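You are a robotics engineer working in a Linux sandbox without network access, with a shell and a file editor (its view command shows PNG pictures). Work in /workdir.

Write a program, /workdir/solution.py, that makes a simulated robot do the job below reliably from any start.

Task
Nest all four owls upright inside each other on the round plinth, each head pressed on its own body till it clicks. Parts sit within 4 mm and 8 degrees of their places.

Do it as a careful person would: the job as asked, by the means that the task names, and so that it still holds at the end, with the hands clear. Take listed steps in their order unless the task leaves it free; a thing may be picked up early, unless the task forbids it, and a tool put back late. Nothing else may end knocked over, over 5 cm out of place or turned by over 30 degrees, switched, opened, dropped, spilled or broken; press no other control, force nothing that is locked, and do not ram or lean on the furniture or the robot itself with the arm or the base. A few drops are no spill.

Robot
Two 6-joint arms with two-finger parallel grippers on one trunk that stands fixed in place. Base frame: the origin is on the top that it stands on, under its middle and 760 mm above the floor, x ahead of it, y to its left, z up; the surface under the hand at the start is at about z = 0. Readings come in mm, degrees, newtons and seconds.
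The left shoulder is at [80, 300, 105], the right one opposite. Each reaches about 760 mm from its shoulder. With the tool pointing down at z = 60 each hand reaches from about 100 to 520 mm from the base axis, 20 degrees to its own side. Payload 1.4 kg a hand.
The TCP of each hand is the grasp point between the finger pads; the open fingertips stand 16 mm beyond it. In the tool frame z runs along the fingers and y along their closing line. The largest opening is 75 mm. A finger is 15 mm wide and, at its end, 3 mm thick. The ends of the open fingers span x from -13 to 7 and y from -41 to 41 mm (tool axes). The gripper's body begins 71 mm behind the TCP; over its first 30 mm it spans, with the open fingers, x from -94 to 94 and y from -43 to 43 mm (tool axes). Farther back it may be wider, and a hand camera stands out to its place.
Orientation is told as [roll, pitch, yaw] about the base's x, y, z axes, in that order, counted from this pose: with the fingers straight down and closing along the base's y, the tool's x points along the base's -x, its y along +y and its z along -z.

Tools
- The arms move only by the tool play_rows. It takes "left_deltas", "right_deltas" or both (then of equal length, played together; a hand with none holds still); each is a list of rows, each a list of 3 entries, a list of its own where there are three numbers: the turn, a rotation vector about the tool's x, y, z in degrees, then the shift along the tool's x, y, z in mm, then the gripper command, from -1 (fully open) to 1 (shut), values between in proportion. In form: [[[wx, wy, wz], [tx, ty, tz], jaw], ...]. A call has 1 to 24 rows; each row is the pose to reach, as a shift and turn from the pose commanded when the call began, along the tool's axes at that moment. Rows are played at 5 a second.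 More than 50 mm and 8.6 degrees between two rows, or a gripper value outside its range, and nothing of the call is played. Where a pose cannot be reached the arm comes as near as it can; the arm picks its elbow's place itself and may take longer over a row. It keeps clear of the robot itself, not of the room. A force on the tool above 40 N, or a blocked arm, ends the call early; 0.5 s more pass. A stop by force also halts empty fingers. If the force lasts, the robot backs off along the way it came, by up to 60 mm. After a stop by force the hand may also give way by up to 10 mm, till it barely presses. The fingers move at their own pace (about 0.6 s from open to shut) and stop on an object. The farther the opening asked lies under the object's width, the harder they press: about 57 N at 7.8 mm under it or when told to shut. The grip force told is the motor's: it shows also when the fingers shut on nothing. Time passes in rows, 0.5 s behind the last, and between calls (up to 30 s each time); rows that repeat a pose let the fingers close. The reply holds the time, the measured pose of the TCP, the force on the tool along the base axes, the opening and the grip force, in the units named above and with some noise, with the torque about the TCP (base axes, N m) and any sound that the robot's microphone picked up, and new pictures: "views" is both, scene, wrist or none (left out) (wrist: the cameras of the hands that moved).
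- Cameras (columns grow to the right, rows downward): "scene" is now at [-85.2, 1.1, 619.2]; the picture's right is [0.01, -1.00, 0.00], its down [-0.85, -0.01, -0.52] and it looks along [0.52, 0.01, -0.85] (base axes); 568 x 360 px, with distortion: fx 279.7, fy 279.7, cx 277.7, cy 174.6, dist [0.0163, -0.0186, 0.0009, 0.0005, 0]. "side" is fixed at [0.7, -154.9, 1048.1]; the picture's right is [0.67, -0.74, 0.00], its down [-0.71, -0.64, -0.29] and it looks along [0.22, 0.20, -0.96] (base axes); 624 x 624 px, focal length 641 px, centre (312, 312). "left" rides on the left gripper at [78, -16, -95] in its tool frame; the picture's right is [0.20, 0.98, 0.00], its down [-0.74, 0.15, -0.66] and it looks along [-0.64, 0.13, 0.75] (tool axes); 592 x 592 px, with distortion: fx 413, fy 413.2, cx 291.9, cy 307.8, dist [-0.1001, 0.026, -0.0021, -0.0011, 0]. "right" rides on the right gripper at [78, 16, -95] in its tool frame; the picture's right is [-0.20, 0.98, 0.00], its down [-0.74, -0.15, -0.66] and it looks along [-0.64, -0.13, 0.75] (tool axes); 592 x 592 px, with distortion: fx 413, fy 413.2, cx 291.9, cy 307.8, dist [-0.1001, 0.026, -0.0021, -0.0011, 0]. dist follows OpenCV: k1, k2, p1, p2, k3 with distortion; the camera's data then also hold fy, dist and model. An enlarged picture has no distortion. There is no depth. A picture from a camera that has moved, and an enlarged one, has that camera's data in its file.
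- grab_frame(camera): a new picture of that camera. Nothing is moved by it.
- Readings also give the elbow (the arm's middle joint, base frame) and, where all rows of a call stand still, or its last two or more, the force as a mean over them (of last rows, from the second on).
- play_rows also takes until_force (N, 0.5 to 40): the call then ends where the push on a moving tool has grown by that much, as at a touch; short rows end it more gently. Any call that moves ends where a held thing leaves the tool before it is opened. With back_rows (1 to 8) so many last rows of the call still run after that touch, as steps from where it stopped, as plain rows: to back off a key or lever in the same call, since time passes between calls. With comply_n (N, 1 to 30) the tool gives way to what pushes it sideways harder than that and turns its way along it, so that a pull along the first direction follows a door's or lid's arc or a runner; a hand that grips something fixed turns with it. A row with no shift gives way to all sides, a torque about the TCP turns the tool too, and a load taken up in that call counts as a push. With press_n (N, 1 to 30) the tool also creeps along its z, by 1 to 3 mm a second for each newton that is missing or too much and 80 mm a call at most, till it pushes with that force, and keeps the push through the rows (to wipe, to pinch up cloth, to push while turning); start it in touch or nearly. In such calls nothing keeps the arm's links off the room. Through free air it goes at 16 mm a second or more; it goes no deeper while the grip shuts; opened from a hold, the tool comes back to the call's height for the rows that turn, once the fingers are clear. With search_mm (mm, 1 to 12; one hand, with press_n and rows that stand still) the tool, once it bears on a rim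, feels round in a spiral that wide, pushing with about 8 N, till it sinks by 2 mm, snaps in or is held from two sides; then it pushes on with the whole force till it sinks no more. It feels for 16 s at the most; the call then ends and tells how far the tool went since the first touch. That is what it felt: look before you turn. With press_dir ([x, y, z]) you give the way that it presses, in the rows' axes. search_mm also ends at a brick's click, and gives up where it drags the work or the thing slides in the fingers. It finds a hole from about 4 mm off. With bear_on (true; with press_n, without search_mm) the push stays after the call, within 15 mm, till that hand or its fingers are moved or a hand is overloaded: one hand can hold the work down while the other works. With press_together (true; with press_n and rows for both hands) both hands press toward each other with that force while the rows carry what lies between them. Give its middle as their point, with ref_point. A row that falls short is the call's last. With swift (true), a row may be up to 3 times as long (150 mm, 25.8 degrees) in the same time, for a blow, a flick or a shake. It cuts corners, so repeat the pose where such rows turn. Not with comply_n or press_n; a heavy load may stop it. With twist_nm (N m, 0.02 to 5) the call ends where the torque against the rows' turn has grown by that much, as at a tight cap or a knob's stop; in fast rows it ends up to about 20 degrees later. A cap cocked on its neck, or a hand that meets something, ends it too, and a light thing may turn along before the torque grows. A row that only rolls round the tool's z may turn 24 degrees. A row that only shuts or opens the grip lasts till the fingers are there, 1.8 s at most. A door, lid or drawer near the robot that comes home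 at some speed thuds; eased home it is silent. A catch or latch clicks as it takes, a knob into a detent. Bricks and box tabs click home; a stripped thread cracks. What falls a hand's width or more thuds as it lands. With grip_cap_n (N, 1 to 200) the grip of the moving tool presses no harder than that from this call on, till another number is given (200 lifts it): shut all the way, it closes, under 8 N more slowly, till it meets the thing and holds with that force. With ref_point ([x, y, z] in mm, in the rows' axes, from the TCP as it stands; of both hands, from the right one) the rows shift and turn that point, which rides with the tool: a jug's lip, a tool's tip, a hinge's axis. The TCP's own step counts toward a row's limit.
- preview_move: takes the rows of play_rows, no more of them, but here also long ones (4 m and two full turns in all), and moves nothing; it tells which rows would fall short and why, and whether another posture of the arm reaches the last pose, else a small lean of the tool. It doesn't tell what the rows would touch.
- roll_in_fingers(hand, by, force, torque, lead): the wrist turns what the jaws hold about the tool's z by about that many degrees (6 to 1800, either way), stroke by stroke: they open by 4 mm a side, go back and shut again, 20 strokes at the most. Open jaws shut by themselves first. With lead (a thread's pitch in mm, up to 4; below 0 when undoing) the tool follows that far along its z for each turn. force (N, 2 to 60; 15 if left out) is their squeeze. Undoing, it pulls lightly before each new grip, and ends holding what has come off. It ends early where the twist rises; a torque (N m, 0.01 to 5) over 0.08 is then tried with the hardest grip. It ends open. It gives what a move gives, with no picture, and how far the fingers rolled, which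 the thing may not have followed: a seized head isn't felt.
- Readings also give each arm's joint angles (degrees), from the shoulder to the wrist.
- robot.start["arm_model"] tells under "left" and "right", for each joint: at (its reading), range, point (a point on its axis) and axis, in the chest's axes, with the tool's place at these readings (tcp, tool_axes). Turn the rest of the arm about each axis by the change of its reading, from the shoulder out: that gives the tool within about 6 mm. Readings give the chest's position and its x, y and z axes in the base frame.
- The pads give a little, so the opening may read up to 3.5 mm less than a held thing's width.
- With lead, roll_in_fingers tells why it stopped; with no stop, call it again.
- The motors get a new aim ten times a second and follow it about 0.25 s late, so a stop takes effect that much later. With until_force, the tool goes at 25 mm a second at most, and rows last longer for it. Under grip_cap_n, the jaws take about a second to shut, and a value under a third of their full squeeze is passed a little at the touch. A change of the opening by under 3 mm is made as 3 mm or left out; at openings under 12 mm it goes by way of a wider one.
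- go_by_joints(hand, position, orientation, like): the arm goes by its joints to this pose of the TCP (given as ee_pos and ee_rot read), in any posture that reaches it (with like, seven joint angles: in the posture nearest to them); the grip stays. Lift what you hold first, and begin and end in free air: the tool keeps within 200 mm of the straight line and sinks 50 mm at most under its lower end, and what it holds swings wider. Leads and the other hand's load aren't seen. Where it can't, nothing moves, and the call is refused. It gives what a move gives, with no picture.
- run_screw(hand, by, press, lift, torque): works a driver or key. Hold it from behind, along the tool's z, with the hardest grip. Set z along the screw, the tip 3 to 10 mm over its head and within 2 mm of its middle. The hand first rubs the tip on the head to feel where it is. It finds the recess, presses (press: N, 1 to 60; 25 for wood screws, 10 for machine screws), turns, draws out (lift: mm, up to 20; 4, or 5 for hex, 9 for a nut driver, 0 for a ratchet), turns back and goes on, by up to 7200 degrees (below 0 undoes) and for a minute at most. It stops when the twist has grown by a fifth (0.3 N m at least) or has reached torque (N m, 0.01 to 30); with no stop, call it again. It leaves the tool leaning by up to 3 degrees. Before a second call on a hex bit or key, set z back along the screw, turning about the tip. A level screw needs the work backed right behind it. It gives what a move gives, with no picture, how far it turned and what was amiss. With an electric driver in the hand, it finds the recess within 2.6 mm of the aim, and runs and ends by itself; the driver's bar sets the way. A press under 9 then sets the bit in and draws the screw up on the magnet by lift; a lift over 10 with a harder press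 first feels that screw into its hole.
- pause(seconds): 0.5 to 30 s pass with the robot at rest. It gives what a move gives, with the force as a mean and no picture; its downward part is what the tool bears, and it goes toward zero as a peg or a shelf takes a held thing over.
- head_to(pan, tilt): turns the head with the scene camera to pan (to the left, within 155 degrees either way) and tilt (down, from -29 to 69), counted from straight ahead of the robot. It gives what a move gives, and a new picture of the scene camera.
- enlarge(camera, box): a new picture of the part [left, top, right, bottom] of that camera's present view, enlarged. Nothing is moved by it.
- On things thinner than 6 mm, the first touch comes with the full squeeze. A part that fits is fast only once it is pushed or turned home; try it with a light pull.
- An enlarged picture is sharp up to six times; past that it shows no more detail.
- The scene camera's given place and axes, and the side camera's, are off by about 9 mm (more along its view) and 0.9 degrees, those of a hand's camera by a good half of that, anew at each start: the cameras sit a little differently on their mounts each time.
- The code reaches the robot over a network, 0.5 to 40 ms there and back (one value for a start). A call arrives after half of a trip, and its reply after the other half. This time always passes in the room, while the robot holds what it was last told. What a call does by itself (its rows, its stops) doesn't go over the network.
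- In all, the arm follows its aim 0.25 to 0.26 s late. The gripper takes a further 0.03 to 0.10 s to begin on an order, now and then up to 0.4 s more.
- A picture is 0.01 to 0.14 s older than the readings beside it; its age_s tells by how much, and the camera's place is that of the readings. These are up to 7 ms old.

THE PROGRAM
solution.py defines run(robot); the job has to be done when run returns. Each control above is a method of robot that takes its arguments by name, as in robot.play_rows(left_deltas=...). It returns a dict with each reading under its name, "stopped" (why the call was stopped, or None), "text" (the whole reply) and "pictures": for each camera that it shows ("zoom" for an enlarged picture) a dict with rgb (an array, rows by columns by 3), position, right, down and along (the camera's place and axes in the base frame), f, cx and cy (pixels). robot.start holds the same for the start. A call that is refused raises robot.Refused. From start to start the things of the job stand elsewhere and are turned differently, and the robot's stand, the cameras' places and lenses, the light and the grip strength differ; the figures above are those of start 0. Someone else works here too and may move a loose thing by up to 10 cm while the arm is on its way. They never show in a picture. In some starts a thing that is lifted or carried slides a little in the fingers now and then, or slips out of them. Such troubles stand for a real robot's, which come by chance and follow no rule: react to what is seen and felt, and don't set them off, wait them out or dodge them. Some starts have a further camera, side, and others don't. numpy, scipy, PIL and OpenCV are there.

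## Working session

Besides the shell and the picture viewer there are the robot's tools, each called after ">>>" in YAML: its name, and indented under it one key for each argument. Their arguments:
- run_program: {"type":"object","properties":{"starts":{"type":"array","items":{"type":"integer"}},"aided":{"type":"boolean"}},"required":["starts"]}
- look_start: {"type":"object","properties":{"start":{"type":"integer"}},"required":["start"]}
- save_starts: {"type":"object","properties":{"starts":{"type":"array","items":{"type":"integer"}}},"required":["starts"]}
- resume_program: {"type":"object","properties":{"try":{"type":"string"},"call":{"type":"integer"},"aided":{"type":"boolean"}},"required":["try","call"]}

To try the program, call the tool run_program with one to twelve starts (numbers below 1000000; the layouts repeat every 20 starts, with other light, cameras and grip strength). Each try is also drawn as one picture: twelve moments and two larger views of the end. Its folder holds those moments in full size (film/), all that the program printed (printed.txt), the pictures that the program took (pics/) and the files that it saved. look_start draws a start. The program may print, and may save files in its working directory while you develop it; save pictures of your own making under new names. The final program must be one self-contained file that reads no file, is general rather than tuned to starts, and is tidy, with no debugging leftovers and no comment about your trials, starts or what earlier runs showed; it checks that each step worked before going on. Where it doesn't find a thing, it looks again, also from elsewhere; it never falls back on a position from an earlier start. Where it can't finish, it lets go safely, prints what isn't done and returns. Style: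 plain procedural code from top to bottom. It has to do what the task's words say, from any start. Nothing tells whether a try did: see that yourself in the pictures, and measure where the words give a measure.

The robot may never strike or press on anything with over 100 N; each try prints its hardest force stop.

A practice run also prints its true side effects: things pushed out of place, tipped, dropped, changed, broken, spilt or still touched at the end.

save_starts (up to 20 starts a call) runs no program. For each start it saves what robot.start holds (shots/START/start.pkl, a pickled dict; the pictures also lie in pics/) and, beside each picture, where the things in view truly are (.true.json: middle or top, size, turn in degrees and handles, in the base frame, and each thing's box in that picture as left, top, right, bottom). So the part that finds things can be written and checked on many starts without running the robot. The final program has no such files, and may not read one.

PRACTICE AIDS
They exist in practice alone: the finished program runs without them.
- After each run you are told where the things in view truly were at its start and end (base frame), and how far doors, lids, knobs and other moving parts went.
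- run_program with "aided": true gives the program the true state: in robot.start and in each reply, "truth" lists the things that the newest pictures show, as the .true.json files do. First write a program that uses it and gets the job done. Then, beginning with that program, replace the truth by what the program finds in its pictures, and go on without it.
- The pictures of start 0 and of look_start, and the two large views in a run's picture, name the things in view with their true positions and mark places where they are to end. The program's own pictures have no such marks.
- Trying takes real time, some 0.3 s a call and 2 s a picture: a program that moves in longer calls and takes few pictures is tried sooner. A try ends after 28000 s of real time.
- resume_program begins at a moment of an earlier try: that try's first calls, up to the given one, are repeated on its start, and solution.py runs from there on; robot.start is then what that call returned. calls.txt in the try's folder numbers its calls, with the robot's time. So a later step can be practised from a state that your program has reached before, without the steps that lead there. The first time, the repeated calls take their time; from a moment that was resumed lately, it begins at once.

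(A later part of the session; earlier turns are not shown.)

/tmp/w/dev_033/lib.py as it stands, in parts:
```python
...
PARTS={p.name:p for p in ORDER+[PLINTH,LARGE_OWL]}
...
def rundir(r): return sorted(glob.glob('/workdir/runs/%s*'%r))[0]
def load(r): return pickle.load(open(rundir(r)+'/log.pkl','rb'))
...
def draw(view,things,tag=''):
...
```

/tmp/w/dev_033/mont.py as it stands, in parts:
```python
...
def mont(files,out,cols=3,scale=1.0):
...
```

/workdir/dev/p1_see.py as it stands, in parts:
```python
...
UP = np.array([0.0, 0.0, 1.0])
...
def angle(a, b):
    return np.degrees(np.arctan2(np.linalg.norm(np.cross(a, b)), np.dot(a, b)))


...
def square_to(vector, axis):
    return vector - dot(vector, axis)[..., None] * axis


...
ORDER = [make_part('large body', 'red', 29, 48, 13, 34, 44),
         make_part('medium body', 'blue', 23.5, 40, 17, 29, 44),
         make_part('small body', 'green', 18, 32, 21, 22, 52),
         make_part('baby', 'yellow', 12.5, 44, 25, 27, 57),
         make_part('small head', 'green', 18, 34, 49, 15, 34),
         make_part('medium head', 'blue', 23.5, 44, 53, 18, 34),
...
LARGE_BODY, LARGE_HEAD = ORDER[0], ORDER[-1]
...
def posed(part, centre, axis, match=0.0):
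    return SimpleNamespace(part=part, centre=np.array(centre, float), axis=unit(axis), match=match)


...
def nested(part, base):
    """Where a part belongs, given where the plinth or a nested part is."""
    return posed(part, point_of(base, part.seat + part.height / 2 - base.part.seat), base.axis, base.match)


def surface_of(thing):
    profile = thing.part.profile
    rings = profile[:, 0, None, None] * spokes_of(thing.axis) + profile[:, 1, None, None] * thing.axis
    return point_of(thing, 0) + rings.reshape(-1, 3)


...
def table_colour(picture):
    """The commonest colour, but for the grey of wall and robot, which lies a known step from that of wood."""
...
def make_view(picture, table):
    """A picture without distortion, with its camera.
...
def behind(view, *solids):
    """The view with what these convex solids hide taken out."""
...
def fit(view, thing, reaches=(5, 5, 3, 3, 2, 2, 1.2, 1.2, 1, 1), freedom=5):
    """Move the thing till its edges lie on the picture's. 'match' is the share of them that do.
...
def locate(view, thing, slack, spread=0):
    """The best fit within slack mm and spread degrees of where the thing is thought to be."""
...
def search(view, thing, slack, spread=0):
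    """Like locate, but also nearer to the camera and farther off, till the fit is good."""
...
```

View /workdir/runs/035_start203/film.png

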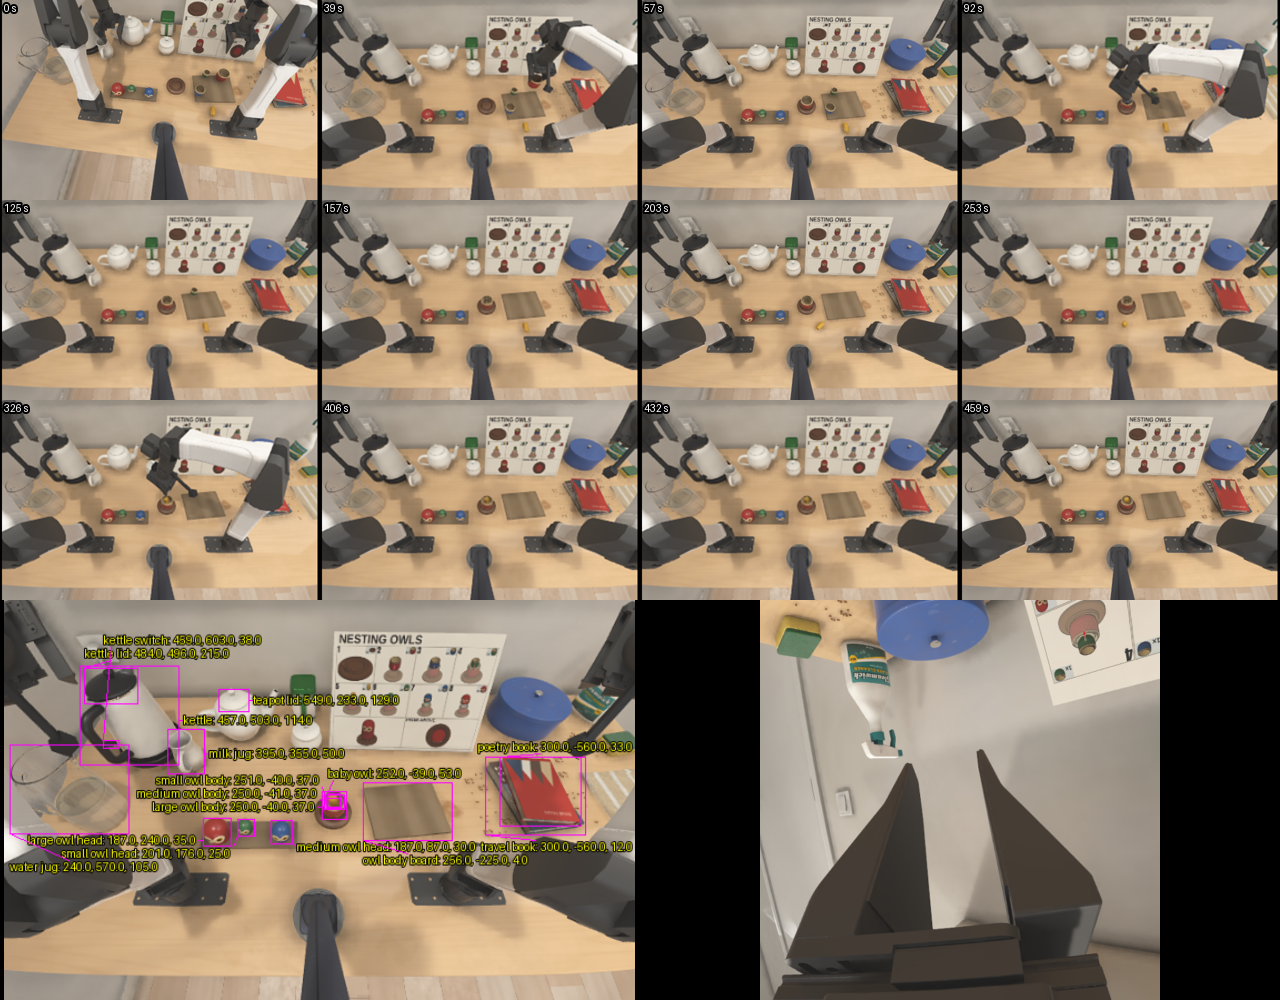

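```bash
cd /workdir/runs/035_start203; ls; ls pics | wc -l; ls pics | tr '\n' ' ' | cut -c1-3000; wc -l calls.txt; head -5 calls.txt | cut -c1-300
```

```text
calls.txt
film
film.png
pics
printed.txt
solution.py
238
000_left.json 000_left.png 000_right.json 000_right.png 000_scene.json 000_scene.png 000_side.json 000_side.png 012_scene.json 012_scene.png 013_zoom.json 013_zoom.png 014_zoom.json 014_zoom.png 015_zoom.json 015_zoom.png 016_zoom.json 016_zoom.png 023_zoom.json 023_zoom.png 027_zoom.json 027_zoom.png 033_zoom.json 033_zoom.png 037_zoom.json 037_zoom.png 044_zoom.json 044_zoom.png 046_zoom.json 046_zoom.png 050_zoom.json 050_zoom.png 052_zoom.json 052_zoom.png 059_zoom.json 059_zoom.png 064_scene.json 064_scene.png 065_zoom.json 065_zoom.png 066_zoom.json 066_zoom.png 067_zoom.json 067_zoom.png 068_zoom.json 068_zoom.png 075_zoom.json 075_zoom.png 079_zoom.json 079_zoom.png 083_zoom.json 083_zoom.png 089_zoom.json 089_zoom.png 096_zoom.json 096_zoom.png 098_zoom.json 098_zoom.png 110_zoom.json 110_zoom.png 122_zoom.json 122_zoom.png 124_zoom.json 124_zoom.png 129_zoom.json 129_zoom.png 134_zoom.json 134_zoom.png 141_zoom.json 141_zoom.png 146_scene.json 146_scene.png 147_zoom.json 147_zoom.png 148_zoom.json 148_zoom.png 149_zoom.json 149_zoom.png 150_zoom.json 150_zoom.png 156_zoom.json 156_zoom.png 160_zoom.json 160_zoom.png 164_zoom.json 164_zoom.png 168_zoom.json 168_zoom.png 175_zoom.json 175_zoom.png 177_zoom.json 177_zoom.png 182_zoom.json 182_zoom.png 187_zoom.json 187_zoom.png 193_zoom.json 193_zoom.png 198_scene.json 198_scene.png 199_zoom.json 199_zoom.png 200_zoom.json 200_zoom.png 201_zoom.json 201_zoom.png 202_zoom.json 202_zoom.png 208_zoom.json 208_zoom.png 212_zoom.json 212_zoom.png 215_zoom.json 215_zoom.png 221_zoom.json 221_zoom.png 244_scene.json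 244_scene.png 245_zoom.json 245_zoom.png 246_zoom.json 246_zoom.png 247_zoom.json 247_zoom.png 248_zoom.json 248_zoom.png 254_zoom.json 254_zoom.png 259_zoom.json 259_zoom.png 263_zoom.json 263_zoom.png 267_zoom.json 267_zoom.png 275_zoom.json 275_zoom.png 297_scene.json 297_scene.png 298_zoom.json 298_zoom.png 299_zoom.json 299_zoom.png 300_zoom.json 300_zoom.png 301_zoom.json 301_zoom.png 306_zoom.json 306_zoom.png 310_zoom.json 310_zoom.png 314_zoom.json 314_zoom.png 319_zoom.json 319_zoom.png 325_zoom.json 325_zoom.png 327_zoom.json 327_zoom.png 332_zoom.json 332_zoom.png 339_zoom.json 339_zoom.png 344_zoom.json 344_zoom.png 350_zoom.json 350_zoom.png 355_scene.json 355_scene.png 356_zoom.json 356_zoom.png 357_zoom.json 357_zoom.png 358_zoom.json 358_zoom.png 359_zoom.json 359_zoom.png 363_zoom.json 363_zoom.png 368_scene.json 368_scene.png 369_zoom.json 369_zoom.png 370_zoom.json 370_zoom.png 371_zoom.json 371_zoom.png 372_zoom.json 372_zoom.png 376_zoom.json 376_zoom.png 381_scene.json 381_scene.png 382_zoom.json 382_zoom.png 383_zoom.json 383_zoom.png 384_zoom.json 384_zoom.png 385_zoom.json 385_zoom.png 389_zoom.json 389_zoom.png 394_scene.json 394_scene.png 395_zoom.json 395_zoom.png 396_zoom.json 396_zoom.png 397_zoom.json 397_zoom.png 398_zoom.json 398_zoom.png 402_zoom.json 402_zoom.png 407_scene.json 407_scene.png 408_zoom.json 408_zoom.png 409_zoom.json 409_zoom.png 410_
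392 calls.txt
1 1.2 s preview_move
2 3.2 s play_rows
3 3.2 s preview_move
4 5.0 s play_rows
5 5.7 s go_by_joints
```

```bash
cd /workdir/dev; P=/workdir/runs/035_start203/pics; python mont.py /tmp/w/m.png 5 0.5 $(for n in 202 208 221 248 254 267 275 301 306 310 314 319 325 327 332 339 344 350 363 376; do echo $P/${n}_zoom.png; done); cat mont.py
```

```text
import sys
from PIL import Image
def mont(files,out,cols=3,scale=1.0):
    ims=[Image.open(f) if isinstance(f,str) else Image.fromarray(f) for f in files]
    ims=[i.resize((int(i.width*scale),int(i.height*scale)),Image.LANCZOS) for i in ims] if scale!=1 else ims
    w=max(i.width for i in ims); rows=[ims[k:k+cols] for k in range(0,len(ims),cols)]
    W=Image.new('RGB',(w*min(cols,len(ims)),sum(max(i.height for i in r) for r in rows)));y=0
    for r in rows:
        for k,i in enumerate(r): W.paste(i,(k*w,y))
        y+=max(i.height for i in r)
    W.save(out)
if __name__=='__main__':
    mont(sys.argv[4:],sys.argv[1],int(sys.argv[2]),float(sys.argv[3]))
```

View /tmp/w/m.png

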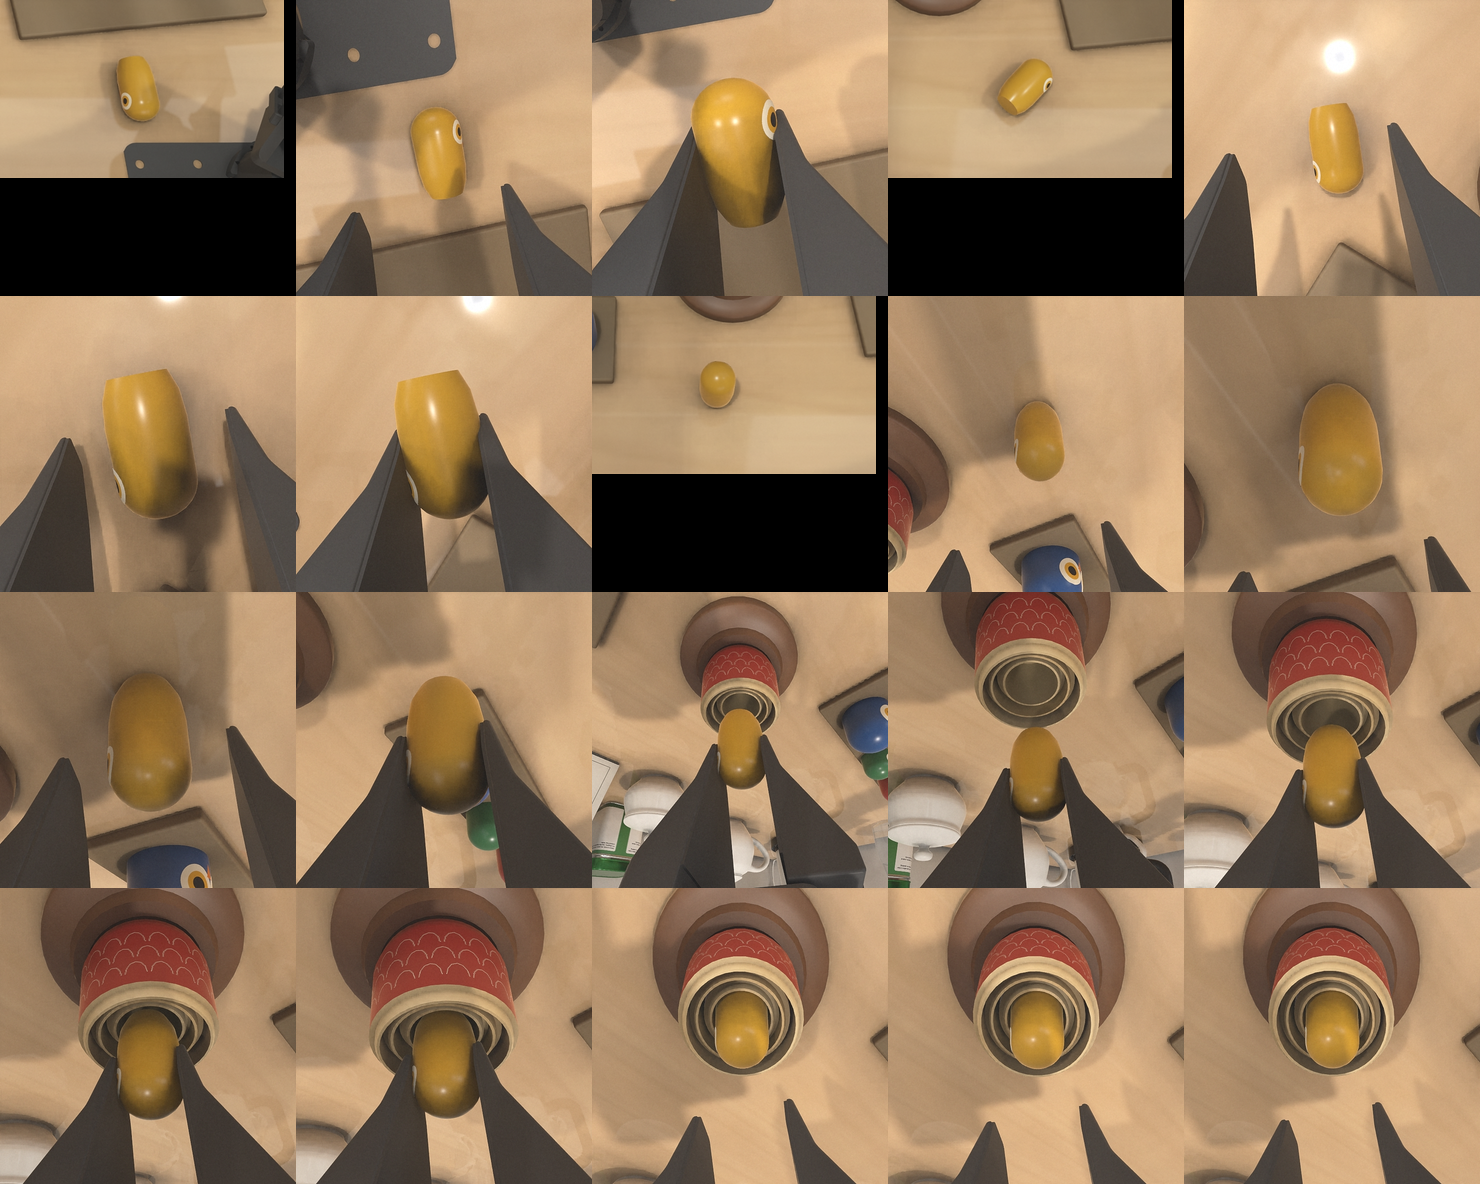

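```bash
cd /workdir/dev; P=/workdir/runs/035_start203/pics; python mont.py /tmp/w/m.png 2 1.1 $(for n in 339 344 350 358; do echo $P/${n}_zoom.png; done); sed -n 295,345p /workdir/runs/035_start203/calls.txt | tr '\n' ';'; cat lib.py; cat /tmp/w/replay.py
```

```text
295 276.4 s enlarge;296 278.0 s play_rows;297 278.9 s play_rows;298 279.7 s play_rows;299 280.4 s play_rows;300 280.4 s enlarge;301 281.5 s play_rows;302 282.3 s play_rows;303 283.0 s play_rows;304 283.8 s play_rows;305 284.5 s play_rows;306 284.6 s enlarge;307 285.7 s play_rows;308 286.4 s play_rows;309 287.1 s play_rows;310 287.9 s play_rows;311 287.9 s enlarge;312 288.8 s play_rows;313 290.2 s play_rows;314 291.6 s play_rows;315 291.7 s preview_move;316 292.8 s play_rows;317 292.9 s enlarge;318 301.8 s preview_move;319 305.3 s play_rows;320 306.1 s go_by_joints;321 307.1 s head_to;322 307.2 s enlarge;323 307.2 s enlarge;324 307.3 s enlarge;325 310.3 s enlarge;326 311.7 s preview_move;327 317.1 s play_rows;328 317.8 s play_rows;329 317.9 s enlarge;330 326.1 s preview_move;331 329.9 s play_rows;332 330.6 s go_by_joints;333 331.6 s head_to;334 331.7 s enlarge;335 331.8 s enlarge;336 331.8 s enlarge;337 335.8 s enlarge;338 337.1 s preview_move;339 342.5 s play_rows;340 343.3 s play_rows;341 343.3 s enlarge;342 351.1 s preview_move;343 354.6 s play_rows;344 355.4 s go_by_joints;345 356.4 s head_to;import pickle,numpy as np,glob,json,sys
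exec(''.join(l for f in ('p1_see.py','p2_arm.py','p3_look.py','p4_plan.py','p5_job.py') for l in open('/workdir/dev/'+f) if not l.rstrip().endswith('#D')))
np.set_printoptions(precision=2,suppress=True,linewidth=220)
PARTS={p.name:p for p in ORDER+[PLINTH,LARGE_OWL]}
def pad(t): return np.array(t if len(t)==3 else [5.15,*t])
def rundir(r): return sorted(glob.glob('/workdir/runs/%s*'%r))[0]
def load(r): return pickle.load(open(rundir(r)+'/log.pkl','rb'))
def view_of(r,n,calls=None,seen=None):
    if calls is None: calls,seen=load(r)
    cam,p=list(calls[n][2]['pictures'].items())[0]
    e=[s for s in seen if s[0]==n]
    files=sorted((f for f in glob.glob(rundir(r)+'/pics/*.png') if '/000_' not in f),key=lambda f:int(f.split('/')[-1].split('_')[0]))
    k=sum(1 for c in calls[1:n] if not isinstance(c[2],str) and c[2]['pictures'])
    p=dict(p,rgb=cv2.imread(files[k])[...,::-1])
    v=make_view(p,pad(e[0][2]['table']) if e else table_colour(p))
    if e: v.position,v.axes=e[0][2]['position'],e[0][2]['axes']
    return v,[posed(PARTS[a],b,c,d) for s in e for a,b,c,d in s[3]]
def motions(r):
    calls,_=load(r);aim={};out=[]
    c=SimpleNamespace(read=calls[0][2])
    for h in SIDE: aim[h]=pose(c,h)
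    for n,(name,k,rep) in enumerate(calls):
        if isinstance(rep,str) or 'left_ee_pos' not in rep: continue
        new=SimpleNamespace(read=rep)
        if name=='go_by_joints': aim[k['hand']]=np.array(k['position']),Rotation.from_euler('xyz',k['orientation'],degrees=True).as_matrix()@POINTING_DOWN
        if name=='play_rows':
            h='left' if 'left_deltas' in k else 'right';x=k[h+'_deltas'][-1];p,R=aim[h];a0=joint_angles(h,p,R)
            aim[h]=p+R@np.array(x[1]),R@turn(np.radians(x[0]))
            out.append(SimpleNamespace(n=n,hand=h,rows=len(k[h+'_deltas']),a0=a0,a1=joint_angles(h,*aim[h]),q0=joints(c,h),q1=joints(new,h),rep=rep))
            if rep['stopped']: aim[h]=pose(new,h)
        c=new
    return out
def draw(view,things,tag=''):
    img=np.ascontiguousarray(np.clip(view.rgb,0,255).astype(np.uint8))
    for t in things:
        p,n,k=edges_of(view,t);s=scale_at(view,t.centre);m,c=seek_edges(view,t.part.colour,p,n,k,1,s)
        for q,ok,vis in zip(project(view,p),(np.abs(m)<max(0.3,0.9/s))&(c>0.5),unhidden(view,p)):
            if vis: cv2.circle(img,(int(q[0]*4),int(q[1]*4)),4,(0,255,255) if ok else (255,0,255),-1,cv2.LINE_AA,2)
    cv2.putText(img,tag,(4,22),0,0.7,(255,255,255),2)
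    return img
# usage: exec this with RUN, STOP set; leaves cell (state at the time call STOP+1 was attempted or hook raised)
import pickle,glob,cv2,os,sys
d=glob.glob('/workdir/runs/%s*'%RUN)[0]; calls,_=pickle.load(open(d+'/log.pkl','rb'))
src=open(d+'/solution.py').read(); mark="open('log.pkl', 'wb'))"
trace=trace_seen=trace_nest=trace_things=lambda *a,**k:None
exec(src[:src.index('\nimport pickle')]+src[src.index(mark)+len(mark):])
np.set_printoptions(precision=2,suppress=True,linewidth=220)
files=sorted((f for f in glob.glob(d+'/pics/*.png') if '/000_' not in f),key=lambda f:int(f.split('/')[-1].split('_')[0]))
class Halt(BaseException): pass
class Replay:
    class Refused(Exception): pass
    def __init__(s):
        s.n=0;s.k=0;r=calls[0][2]; s.start=dict(r,pictures={c:dict(p,rgb=cv2.imread(d+'/pics/000_%s.png'%c)[...,::-1]) for c,p in r['pictures'].items()})
    def __getattr__(s,name):
        def call(**k):
            if s.n>=STOP: raise Halt()
            s.n+=1; nm,kk,r=calls[s.n]; assert nm==name,(s.n,nm,name)
            if isinstance(r,str): raise s.Refused(r)
            pics={}
            for c,p in r['pictures'].items(): pics[c]=dict(p,rgb=cv2.imread(files[s.k])[...,::-1]); s.k+=1
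            return dict(r,pictures=pics)
        return call
_begin,_choose=begin,choose_grip
LAST={}
def begin(robot): LAST['cell']=_begin(robot); return LAST['cell']
def choose_grip(cell,thing): LAST['thing']=thing; return _choose(cell,thing)
try: run(Replay())
except Halt: pass
cell,thing=LAST['cell'],LAST.get('thing')
```

View /tmp/w/m.png

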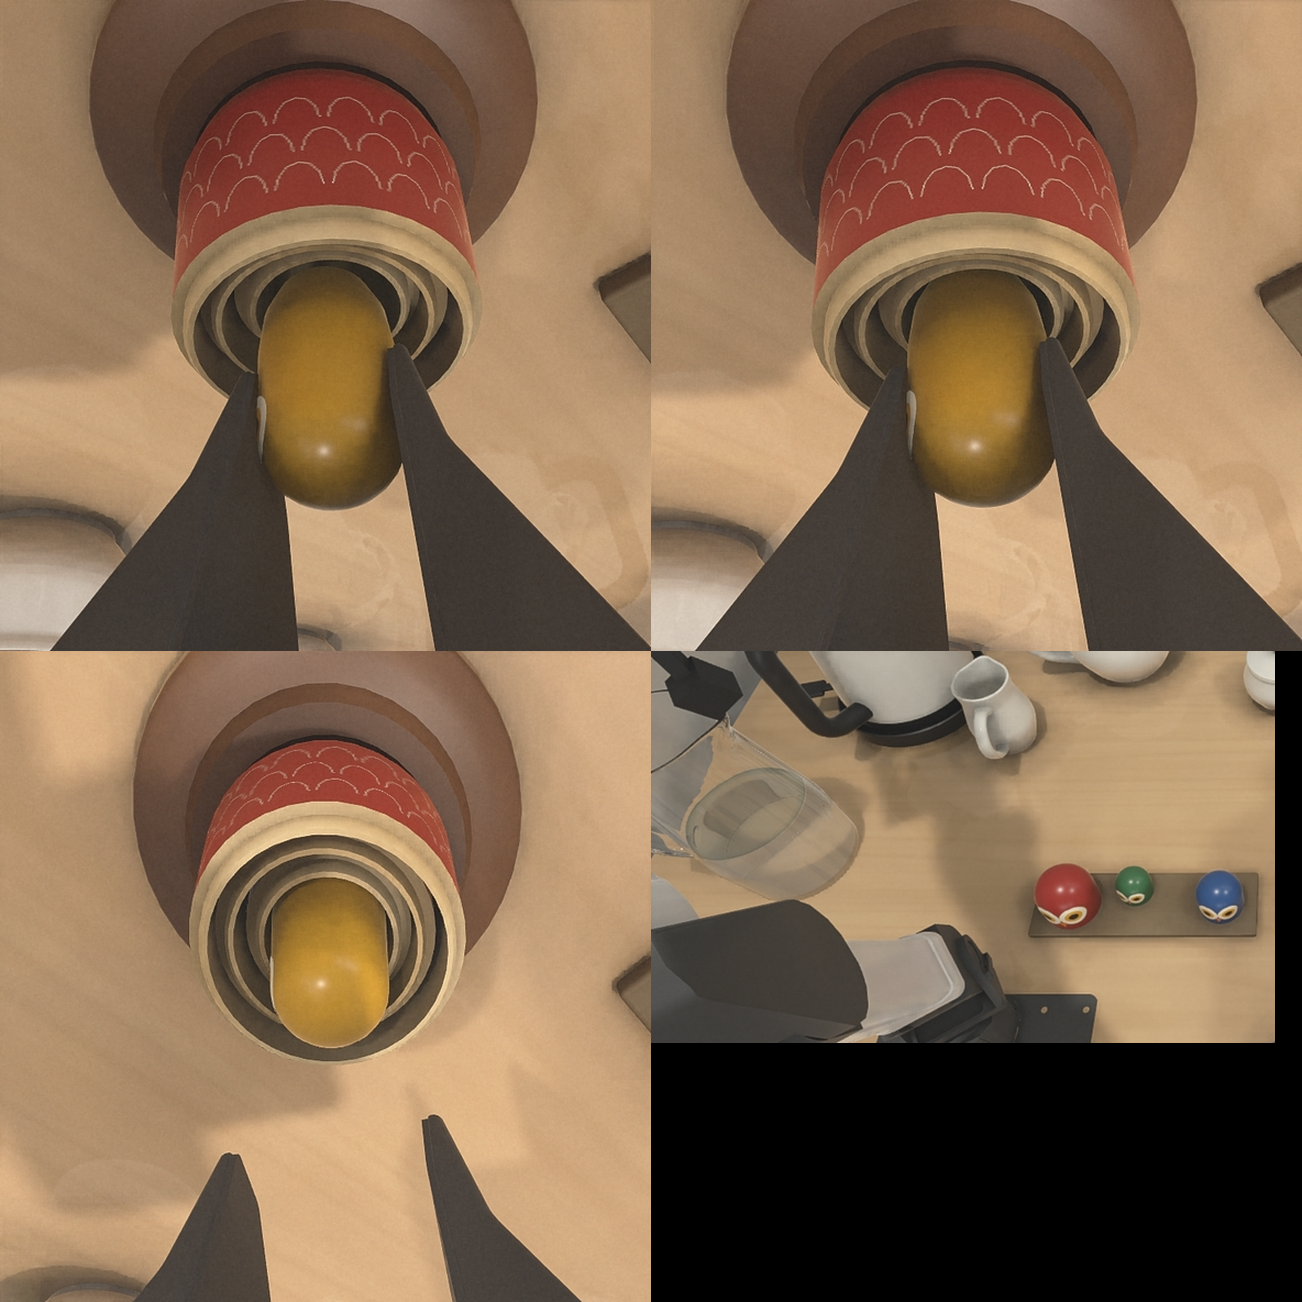

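```bash
cd /workdir/dev; cat /tmp/w/x_res.py; cat p9_debug.py; cat /workdir/runs/035_start203/pics/350_zoom.json; cat /tmp/w/tr.py
```

```text
def real_run(robot):
    pictures = {h: robot.grab_frame(camera=h)['pictures'][h] for h in SIDE}
    robot.start = dict(robot.pause(seconds=0.5), pictures=pictures)
    cell = begin(robot); cell.in_nest = ORDER[:DONE]
    for part in ORDER[DONE:]:
        if not nest_part(cell, part): break
        cell.in_nest.append(part)
    recover(cell)
    print([p.name for p in cell.in_nest])


import pickle
np.set_printoptions(precision=2, suppress=True, linewidth=200)
DBG = SimpleNamespace(calls=[], seen=[], n=0, keys=None, truth={}, draw=True)
def fmt(x):
    if isinstance(x, np.ndarray): return '[' + ' '.join(('%.2f' if np.abs(x).max() <= 1.001 else '%.1f') % v for v in x.ravel()) + ']'
    if isinstance(x, float): return '%.2f' % x
    if isinstance(x, tuple): return ' '.join(map(fmt, x))
    return str(x)
def trace(*a):
    with open('trace.txt', 'a') as f: f.write('%d ' % DBG.n + ' '.join(map(fmt, a)) + '\n')
def overlay(view, tag, things):
    DBG.seen.append((DBG.n, tag, {k: getattr(view, k) for k in ('position', 'axes', 'focal', 'middle', 'table')}, [(t.part.name, t.centre, t.axis, t.match) for t in things]))
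    if not DBG.draw: return
    if getattr(DBG, 'at', None) != DBG.n: DBG.img = np.ascontiguousarray(np.clip(view.rgb, 0, 255).astype(np.uint8)); DBG.at = DBG.n
    img = DBG.img
    for t in things:
        if t.match < 0.3: continue
        p, n, k = edges_of(view, t); s = scale_at(view, t.centre)
        m, c = seek_edges(view, t.part.colour, p, n, k, 1, s)
        for q, ok, vis in zip(project(view, p), (np.abs(m) < max(0.3, 0.9 / s)) & (c > 0.5), unhidden(view, p)):
            if vis: cv2.circle(img, (int(q[0] * 4), int(q[1] * 4)), 4, (0, 255, 255) if ok else (255, 0, 255), -1, cv2.LINE_AA, 2)
    cv2.putText(img, '%d %s' % (DBG.n, tag[:22]), (4, 22), 0, 0.7, (255, 255, 255), 2)
    cv2.imwrite('v%03d.jpg' % DBG.n, img[..., ::-1])
def tilt_of(t): return '%.0f' % angle(t.axis, UP)
def trace_seen(view, tag, t, quiet=False):
    overlay(view, tag, [t])
    if not quiet or t.match > 0.4: trace('  ', tag, t.part.name, t.centre, t.axis, 'm', t.match)
def trace_nest(view, t, base, tag='nest'):
    overlay(view, tag, [t, base]); off = point_of(t, 0) - point_of(base, -base.part.seat)
    trace('  ', tag, 'foot %.1f' % (off @ base.axis), 'off', square_to(off, base.axis)[:2], 'tilt %.1f' % angle(t.axis, base.axis), 'm', t.match, base.match, 'base', base.centre, base.axis[:2])
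def trace_things(things):
    for t in things:
        true = DBG.truth.get(t.part.name)
        trace('  thing', t.part.name, t.centre.round(), 'tilt', tilt_of(t), 'm', t.match, *(['true', true['centre'], true['tilt']] if true else []))
class Logged:
    def __init__(s, robot): s.robot = robot; s.start = robot.start; s.Refused = robot.Refused; DBG.keys = set(robot.start); DBG.calls.append(('start', {}, s.strip(robot.start)))
    def strip(s, r): return {**{k: v for k, v in r.items() if k != 'pictures'}, 'pictures': {c: {k: v for k, v in p.items() if k != 'rgb'} for c, p in r.get('pictures', {}).items()}}
    def __getattr__(s, name):
        def call(**k):
            DBG.n += 1
            try: r = getattr(s.robot, name)(**k)
            except s.Refused as e: DBG.calls.append((name, k, str(e))); trace('REFUSED', name, e); raise
            DBG.calls.append((name, k, s.strip(r)))
            for t in r.get('truth', []): DBG.truth[t['name'].replace('owl ', '').replace(' owl', '')] = t
            if 'clock' in r:
                odd = [l for l in r['text'].split('\n') if l.split(':')[0] not in DBG.keys and 'joints allow' not in l and 'mean force' not in l and 'stops so far' not in l and 'picture' not in l.lower() and l.strip()]
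                if odd and name == 'play_rows': trace('TEXT', str(odd)[:300])
            return r
        return call
real_run = run
def run(robot):
    try: real_run(Logged(robot))
    finally: pickle.dump((DBG.calls, DBG.seen), open('log.pkl', 'wb'))
{"position": [179.7, -106.2, 214.2], "right": [-0.6837, 0.7285, 0.0445], "down": [0.4688, 0.3915, 0.7918], "along": [0.5593, 0.5622, -0.6092], "f": 709.3, "cx": 334.0, "cy": 571.3, "age_s": 0.033}import sys,glob,re
d=glob.glob('/workdir/runs/%s'%sys.argv[1])[0]
lo,hi=(int(sys.argv[2]),int(sys.argv[3])) if len(sys.argv)>2 else (0,10**9)
full=len(sys.argv)>2; pv=0
for l in open(d+'/trace.txt'):
    n=int(l.split()[0]); l=l.rstrip()
    if not lo<=n<=hi: continue
    if ' preview ' in l: pv+=1; continue
    if full:
        if any(k in l for k in ('   play','thing plinth','steer to','press ')): continue
    elif not any(k in l for k in ('=====','TROUBLE','CHAOS','BLOCKED','REFUSED','stopover','loose seated','thud',' thing ')) or 'thing plinth' in l or 'held thing' in l and 'TEXT' in l: continue
    if not full and ' grip ' in l: l=re.sub(r' q \[.*?\] \[.*?\]','',l)
    if pv>3: print('   (%d previews)'%pv)
    pv=0; print(re.sub(r'\.0\b','',l)[:190])
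```

```bash
cd /workdir/dev; cat > /tmp/w/b203.py <<'E'
import sys; sys.path.insert(0,'/workdir/dev')
from lib import *
from mont import mont
def pic(run,n,cam='zoom'):
    d=rundir(run)+'/pics/%03d_%s'%(n,cam)
    return dict(json.load(open(d+'.json')),rgb=cv2.imread(d+'.png')[...,::-1])
run='035_start203'
table=table_colour(pic(run,0,'right'))
ims=[]
for n in (339,344,350,363,376):
    v=make_view(pic(run,n),table)
    base=search(v,posed(LARGE_BODY,[250,-40,37],UP),30)
    base=fit(behind(v,surface_of(nested(PARTS['baby'],base))[200:]),base)
    v.bodies=[nested(p,base) for p in ORDER[:3]]
    g=nested(PARTS['baby'],base)
    out=[]
    for lab,s in (('f3',fit(v,g,(4,3,3,2,2,1.2,1),3)),('loc',locate(v,posed(g.part,g.centre+base.axis*(8 if n>345 else 18),g.axis),25,30))):
        off=s.centre-g.centre
        print(n,lab,'base m %.2f'%base.match,'up %.1f'%(off@base.axis),'aside',square_to(off,base.axis),'tilt %.1f'%angle(s.axis,base.axis),square_to(s.axis,base.axis),'m %.2f'%s.match)
    ims.append(draw(v,[base,s],str(n)))
mont(ims,'/tmp/w/m.png',3,0.8)
E
python /tmp/w/b203.py; grep -n '#D$' p5_job.py | cut -c1-200 | tail -22
```

```text
339 f3 base m 0.82 up 5.6 aside [ 2.66  1.28 -0.01] tilt 0.0 [0. 0. 0.] m 0.28
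339 loc base m 0.82 up 25.8 aside [-0.8  -1.88 -0.03] tilt 3.8 [-0.04 -0.05 -0.  ] m 0.77
344 f3 base m 0.80 up -0.1 aside [5.17 4.52 0.02] tilt 0.0 [0. 0. 0.] m 0.32
344 loc base m 0.80 up 16.2 aside [3.72 3.87 0.03] tilt 14.2 [0.15 0.19 0.  ] m 0.64
350 f3 base m 0.97 up 8.7 aside [1.74 1.94 0.02] tilt 0.0 [-0.  0. -0.] m 0.84
350 loc base m 0.97 up 7.5 aside [0.88 1.01 0.01] tilt 14.7 [0.18 0.17 0.  ] m 0.97
363 f3 base m 0.97 up 9.0 aside [1.6  1.81 0.02] tilt 0.0 [-0.  0. -0.] m 0.86
363 loc base m 0.97 up 7.5 aside [0.85 0.98 0.01] tilt 14.7 [0.18 0.18 0.  ] m 0.97
376 f3 base m 0.98 up 8.7 aside [1.77 1.94 0.02] tilt 0.0 [-0.  0. -0.] m 0.84
376 loc base m 0.98 up 7.5 aside [0.87 1.   0.01] tilt 14.7 [0.18 0.17 0.  ] m 0.97
74:    trace_seen(view, 'again', seen)  #D
79:        trace_seen(view, 'again wide', seen)  #D
94:    trace_seen(view, 'follow', seen)  #D
147:    trace('pinch miss', miss)  #D
159:    trace('held', grip.held.centre, grip.held.axis, 'open', opening(cell, hand))  #D
182:    trace('down at', pose(cell, hand)[0] - tool[0], cell.read[hand + '_wrist_force'])  #D
238:        trace_seen(view, 'lost base', seen)  #D
260:        trace_seen(view, 'lost part', seen)  #D
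262:    trace_nest(view, seen, base)  #D
343:            trace('steer to', level, 'by', way, 'miss', miss)  #D
413:    trace_nest(view, seen, base, 'inspect seated %d' % seated)  #D
417:        trace_nest(view, seen, base, 'loose seated %d' % seated)  #D
426:            trace('   play', body.name, ring.centre - nested(body, base).centre, ring.match)  #D
441:    trace_nest(view, body, plinth, 'seat')  #D
473:        trace_seen(view, 'base', base)  #D
476:    trace('tip miss', miss)  #D
484:        trace('press', force, cell.read[hand + '_wrist_force'], 'slip', slip, 'CLICK' * cell.clicked)  #D
487:    trace_seen(look(cell, hand, [head.centre], 60), 'pressed', head, quiet=True)  #D
598:            trace('TROUBLE', trouble, *([] if isinstance(trouble, Trouble) else [__import__('traceback').format_exc().replace('\n', ' ')]))  #D
616:        trace('=====', part.name, cell.read['clock'])  #D
```

View /tmp/w/m.png

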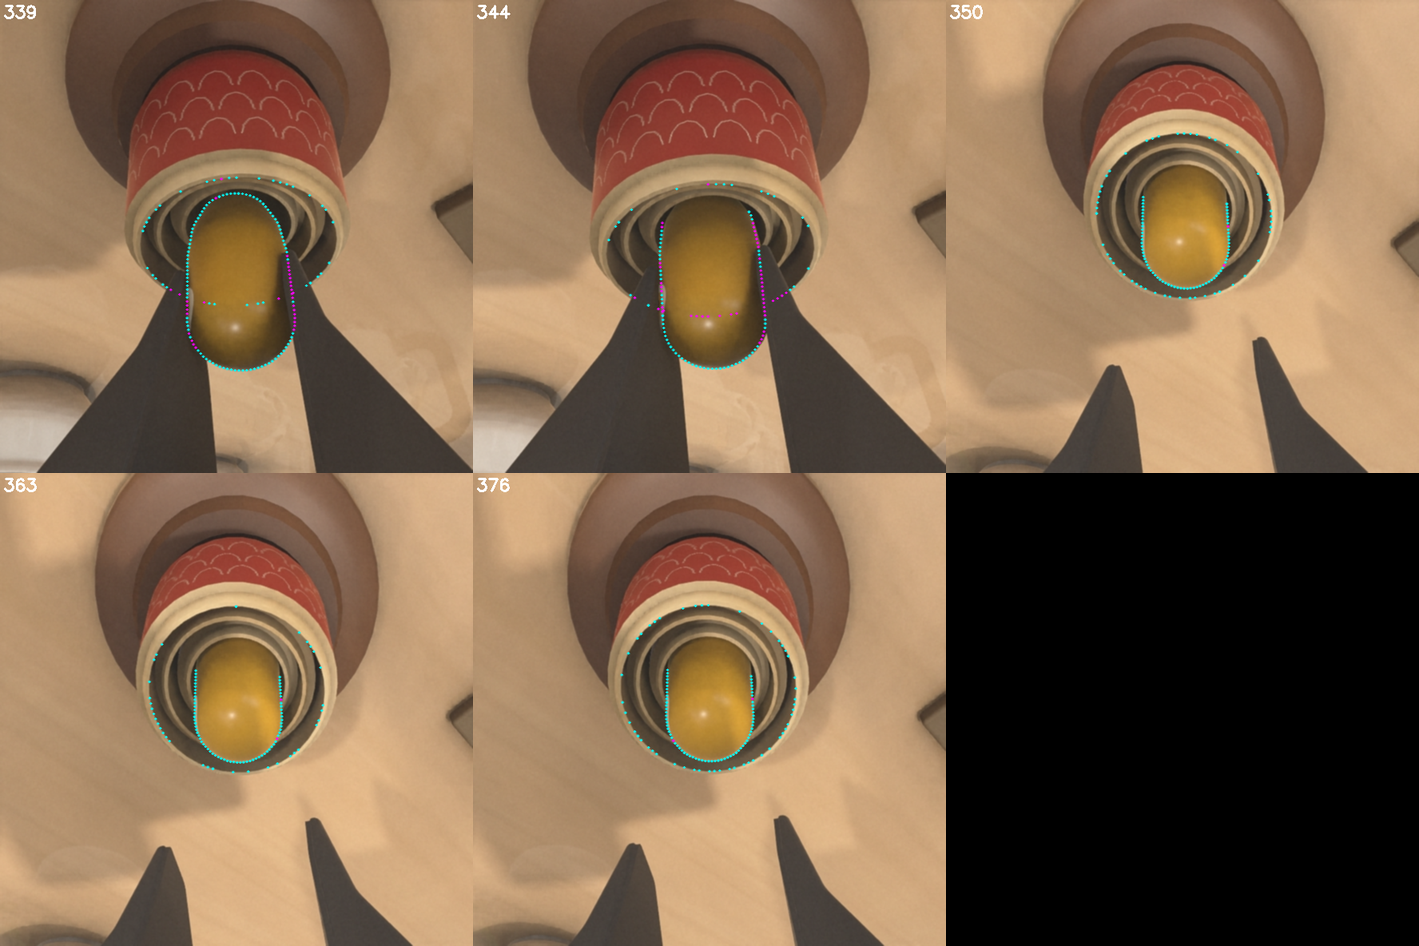

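```bash
cd /workdir/runs; for d in 02[5-9]_* 03[0-4]_*; do [ -f $d/trace.txt ] && awk -v d=$d '/=====/{b=($0~/baby/)} b&&/(inspect|loose) seated/{print d,$0}' $d/trace.txt | cut -c1-110; done
```

```text
029_start21 241    inspect seated 1 foot 25.9 off [-1.5 0.8] tilt 0.0 m 0.88 0.98 base [300.0 -37.3 37.3] [-0.
029_start22 230    inspect seated 1 foot 26.2 off [-2.2 -0.1] tilt 0.0 m 0.88 0.97 base [246.8 -94.1 35.0] [0.
029_start23 1071    inspect seated 1 foot 26.5 off [-1.0 -1.4] tilt 0.0 m 0.92 0.95 base [252.3 -32.0 44.5] [0
029_start24 233    inspect seated 1 foot 26.4 off [-0.7 -1.5] tilt 0.0 m 0.93 0.97 base [256.4 -103.7 34.7] [0
029_start25 222    inspect seated 1 foot 25.8 off [-0.03 -0.34] tilt 0.0 m 0.86 0.96 base [303.8 -56.5 34.3] [
029_start28 357    inspect seated 1 foot 28.6 off [-3.6 -0.9] tilt 0.0 m 0.70 0.96 base [255.6 -81.9 39.3] [-0
029_start30 288    inspect seated 1 foot 25.4 off [-1.1 -0.6] tilt 0.0 m 0.91 0.99 base [244.7 -140.8 34.8] [0
029_start38 266    inspect seated 1 foot 25.8 off [0.73 0.07] tilt 0.0 m 0.90 0.95 base [292.8 -48.3 31.7] [0.
029_start39 226    inspect seated 1 foot 26.7 off [-0.0 -1.6] tilt 0.0 m 0.87 0.97 base [248.6 -91.8 36.4] [0.
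033_start23 453    inspect seated 1 foot 25.5 off [-1.6 0.2] tilt 0.0 m 0.88 0.97 base [249.9 -35.0 37.9] [-0.
033_start23 573    inspect seated 1 foot 26.4 off [-0.38 0.22] tilt 0.0 m 0.97 0.98 base [248.1 -36.7 37.2] [0
033_start37 482    inspect seated 1 foot 26.1 off [0.72 -0.42] tilt 0.0 m 0.94 0.97 base [244.1 50.0 38.8] [0.
033_start37 532    inspect seated 1 foot 26.0 off [0.13 -0.30] tilt 0.0 m 0.94 0.97 base [244.2 46.1 39.1] [0.
033_start40 307    inspect seated 1 foot 26.7 off [0.09 -0.09] tilt 0.0 m 0.93 0.97 base [307.2 -7.9 34.9] [0.
033_start40 404    inspect seated 1 foot 26.3 off [-1.3 1.8] tilt 0.0 m 0.83 0.97 base [309.9 -9.0 33.5] [0.01
033_start46 380    inspect seated 1 foot 25.8 off [-0.59 -0.80] tilt 0.0 m 0.78 0.99 base [303.9 -25.2 39.1] [
033_start46 494    inspect seated 0 foot 29.1 off [-2.2 -4.8] tilt 0.0 m 0.85 0.99 base [301.5 -25.5 38.9] [-0
033_start46 494    loose seated 0 foot 29.1 off [-2.2 -4.8] tilt 0.0 m 0.85 0.99 base [301.5 -25.5 38.9] [-0.0
033_start46 505    inspect seated 1 foot 25.3 off [-0.6 -3.2] tilt 0.0 m 0.81 0.98 base [301.1 -25.5 38.9] [-0
034_start47 258    inspect seated 1 foot 26.1 off [-1.3 -0.3] tilt 0.0 m 0.80 0.98 base [292.0 -6.0 41.7] [-0.
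034_start49 276    inspect seated 1 foot 25.6 off [-1.2 -0.1] tilt 0.0 m 0.90 0.99 base [299.4 -48.6 33.7] [0.
034_start51 229    inspect seated 1 foot 26.2 off [-1.6 -1.0] tilt 0.0 m 0.92 0.96 base [302.9 12.0 37.3] [-0.
034_start52 294    inspect seated 1 foot 27.9 off [-2.9 -2.1] tilt 0.0 m 0.87 0.98 base [242.8 -123.1 36.8] [0
034_start53 245    inspect seated 1 foot 25.5 off [-0.4 -1.4] tilt 0.0 m 0.88 0.97 base [302.2 -32.5 37.3] [-0
034_start54 249    inspect seated 1 foot 25.5 off [-0.99 -0.48] tilt 0.0 m 0.90 0.97 base [250.6 -47.0 34.2] [
034_start55 284    inspect seated 1 foot 26.0 off [0.06 0.96] tilt 0.0 m 0.93 0.98 base [305.6 59.5 36.6] [-0.
034_start56 333    inspect seated 1 foot 26.6 off [-2.4 0.2] tilt 0.0 m 0.92 0.97 base [300.4 166.0 34.1] [0.0
034_start60 256    inspect seated 1 foot 25.5 off [0.29 -0.89] tilt 0.0 m 0.95 0.97 base [311.4 -9.7 33.6] [-0
034_start66 213    inspect seated 1 foot 24.7 off [1.0 1.0] tilt 0.0 m 0.89 0.98 base [304.8 -25.8 38.8] [-0.0
```

```bash
cd /workdir/dev; cat > /tmp/w/btruth.py <<'E'
import pickle,glob,numpy as np,sys,re
for d in sorted(glob.glob('/workdir/runs/0[123]*/log.pkl')):
    calls,seen=pickle.load(open(d,'rb'))
    ins=[s for s in seen if s[1].startswith('inspect') and s[3][0][0]=='baby']
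    if not ins: continue
    n=ins[-1][0]
    def tr(upto):
        T={}
        for c in calls[:upto+1]:
            if isinstance(c[2],dict):
                for t in c[2].get('truth',[]): T[t['name']]=t
        return T
    a,b=tr(n),tr(len(calls))
    if 'baby owl' not in a: continue
    (nm,c,ax,m),(_,bc,bax,_)=ins[-1][3]
    f=lambda T:'%s tilt %s'%(np.round(np.array(T['baby owl']['centre'])-T['large owl body']['centre'],1),T['baby owl'].get('tilt'))
    print(d.split('/')[-2],'meas up %.1f'%((c-bc)@bax-10),'| true',f(a),'| end',f(b), [T.get('tilt') for k,T in b.items() if 'owl' in k and 'board' not in k and T.get('tilt',0)>2])
E
python /tmp/w/btruth.py | sed 's/\. / /g; s/  */ /g' | tail -70
```

```text
Traceback (most recent call last):
  File "/tmp/w/btruth.py", line 3, in <module>
    calls,seen=pickle.load(open(d,'rb'))
    ^^^^^^^^^^
ValueError: too many values to unpack (expected 2)
```

```bash
cd /workdir/dev; sed -i "s/    calls,seen=pickle.load(open(d,'rb'))/    x=pickle.load(open(d,'rb'))\n    if len(x)!=2: continue\n    calls,seen=x/" /tmp/w/btruth.py; python /tmp/w/btruth.py | sed 's/\. / /g; s/  */ /g; s/_start/s/' | tail -75
```

```text
012s0 meas up 1.9 | true [ 0 0 10.] tilt 0 | end [ 0 0 10.] tilt 0 [16, 12]
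013s0 meas up 0.7 | true [ 0 0 10.] tilt 0 | end [-1 0 10.] tilt 0 [16, 12]
014s0 meas up 0.8 | true [-1 -1 10.] tilt 0 | end [-1 0 10.] tilt 0 []
014s5 meas up 1.7 | true [ 0 0 10.] tilt 0 | end [ 1 1 10.] tilt 0 []
016s1 meas up 0.3 | true [-1 0 10.] tilt 0 | end [-1 0 10.] tilt 0 []
016s10 meas up 0.5 | true [-1 -1 10.] tilt 0 | end [ 0 2 10.] tilt 0 []
016s2 meas up 0.4 | true [ 0 1 10.] tilt 0 | end [ 1 -3 10.] tilt 10 [10, 10, 10, 10, 127, 10, 10]
016s3 meas up 1.7 | true [ 0 0 10.] tilt 0 | end [ 0 -1 10.] tilt 0 []
017s10 meas up 3.7 | true [-1 0 10.] tilt 0 | end [-1 0 10.] tilt 0 []
017s2 meas up 1.0 | true [-1 0 10.] tilt 0 | end [ 0 1 10.] tilt 0 []
021s0 meas up 0.7 | true [-2 0 10.] tilt 0 | end [ 1 0 10.] tilt 0 []
021s16 meas up 1.0 | true [ 0 0 10.] tilt 0 | end [ 0 -2 10.] tilt 0 []
021s8 meas up 1.9 | true [ 1 1 10.] tilt 0 | end [ 0 0 10.] tilt 0 []
021s9 meas up 1.0 | true [ 0 1 10.] tilt 0 | end [-1 -1 10.] tilt 0 []
022s12 meas up 1.1 | true [ 0 -1 10.] tilt 0 | end [-1 1 10.] tilt 0 []
022s13 meas up 1.3 | true [ 0 0 10.] tilt 0 | end [-2 2 10.] tilt 0 []
022s7 meas up -2.1 | true [ 1 -1 10.] tilt 0 | end [-1 -1 10.] tilt 0 []
023s11 meas up 1.7 | true [ 1 -2 10.] tilt 0 | end [ 2 1 10.] tilt 0 []
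023s14 meas up 0.6 | true [ 0 -1 10.] tilt 0 | end [-1 0 10.] tilt 0 []
023s15 meas up 0.5 | true [ 0 0 10.] tilt 0 | end [ 0 -1 10.] tilt 0 []
023s17 meas up 0.6 | true [-1 1 10.] tilt 0 | end [-1 1 10.] tilt 0 []
023s4 meas up 1.2 | true [-1 0 10.] tilt 0 | end [-1 0 10.] tilt 0 []
023s6 meas up -0.1 | true [-1 0 10.] tilt 0 | end [ 0 0 10.] tilt 0 []
024s1 meas up 0.9 | true [-1 -1 10.] tilt 0 | end [ 0 0 10.] tilt 0 []
024s18 meas up 0.9 | true [ 0 0 10.] tilt 2 | end [-1 0 10.] tilt 0 []
024s19 meas up 1.1 | true [ 1 -1 10.] tilt 0 | end [ 1 -1 10.] tilt 0 [13, 164]
024s2 meas up 1.0 | true [ 0 -1 10.] tilt 0 | end [ 1 0 10.] tilt 0 [164]
029s21 meas up 0.9 | true [-1 1 10.] tilt 0 | end [ 0 1 10.] tilt 0 []
029s22 meas up 1.2 | true [-1 1 10.] tilt 0 | end [-2 0 10.] tilt 0 []
029s23 meas up 1.5 | true [ 0 -6 9.] tilt 16 | end [ 1 -6 8.] tilt 16 [16, 16, 16, 16, 6]
029s24 meas up 1.4 | true [ 0 -1 10.] tilt 0 | end [ 0 2 10.] tilt 0 []
029s25 meas up 0.8 | true [ 0 0 10.] tilt 0 | end [ 1 1 10.] tilt 0 []
029s28 meas up 3.6 | true [-3 1 10.] tilt 7 | end [-2 0 10.] tilt 0 []
029s30 meas up 0.4 | true [-1 -1 10.] tilt 0 | end [ 0 -1 10.] tilt 0 []
029s38 meas up 0.8 | true [ 1 1 10.] tilt 0 | end [ 0 0 10.] tilt 0 []
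029s39 meas up 1.7 | true [ 1 -1 10.] tilt 0 | end [ 1 -1 10.] tilt 0 []
033s23 meas up 1.4 | true [ 0 1 10.] tilt 0 | end [-1 -1 10.] tilt 3 [3, 3, 3, 3, 3, 3, 3]
033s37 meas up 1.0 | true [ 1 0 10.] tilt 3 | end [ 2 0 10.] tilt 0 []
033s40 meas up 1.3 | true [-1 2 10.] tilt 0 | end [ 2 0 10.] tilt 0 []
033s46 meas up 0.3 | true [ 0 -3 10.] tilt 0 | end [ 0 0 10.] tilt 2 []
034s47 meas up 1.1 | true [-1 0 10.] tilt 0 | end [-1 0 10.] tilt 0 []
034s49 meas up 0.6 | true [-1 0 10.] tilt 0 | end [ 0 -1 10.] tilt 0 []
034s51 meas up 1.2 | true [-1 0 10.] tilt 0 | end [-1 1 10.] tilt 0 []
034s52 meas up 2.9 | true [-1 -2 10.] tilt 0 | end [ 0 -2 10.] tilt 0 []
034s53 meas up 0.5 | true [ 0 -1 10.] tilt 0 | end [-1 -2 10.] tilt 0 []
034s54 meas up 0.5 | true [ 0 0 10.] tilt 0 | end [-1 -1 10.] tilt 0 []
034s55 meas up 1.0 | true [ 0 0 10.] tilt 0 | end [ 0 0 10.] tilt 0 []
034s56 meas up 1.6 | true [-2 -1 10.] tilt 0 | end [-1 0 10.] tilt 0 []
034s60 meas up 0.5 | true [ 0 0 10.] tilt 0 | end [-1 0 10.] tilt 0 []
034s66 meas up -0.3 | true [ 1 0 10.] tilt 0 | end [ 0 0 10.] tilt 0 []
```

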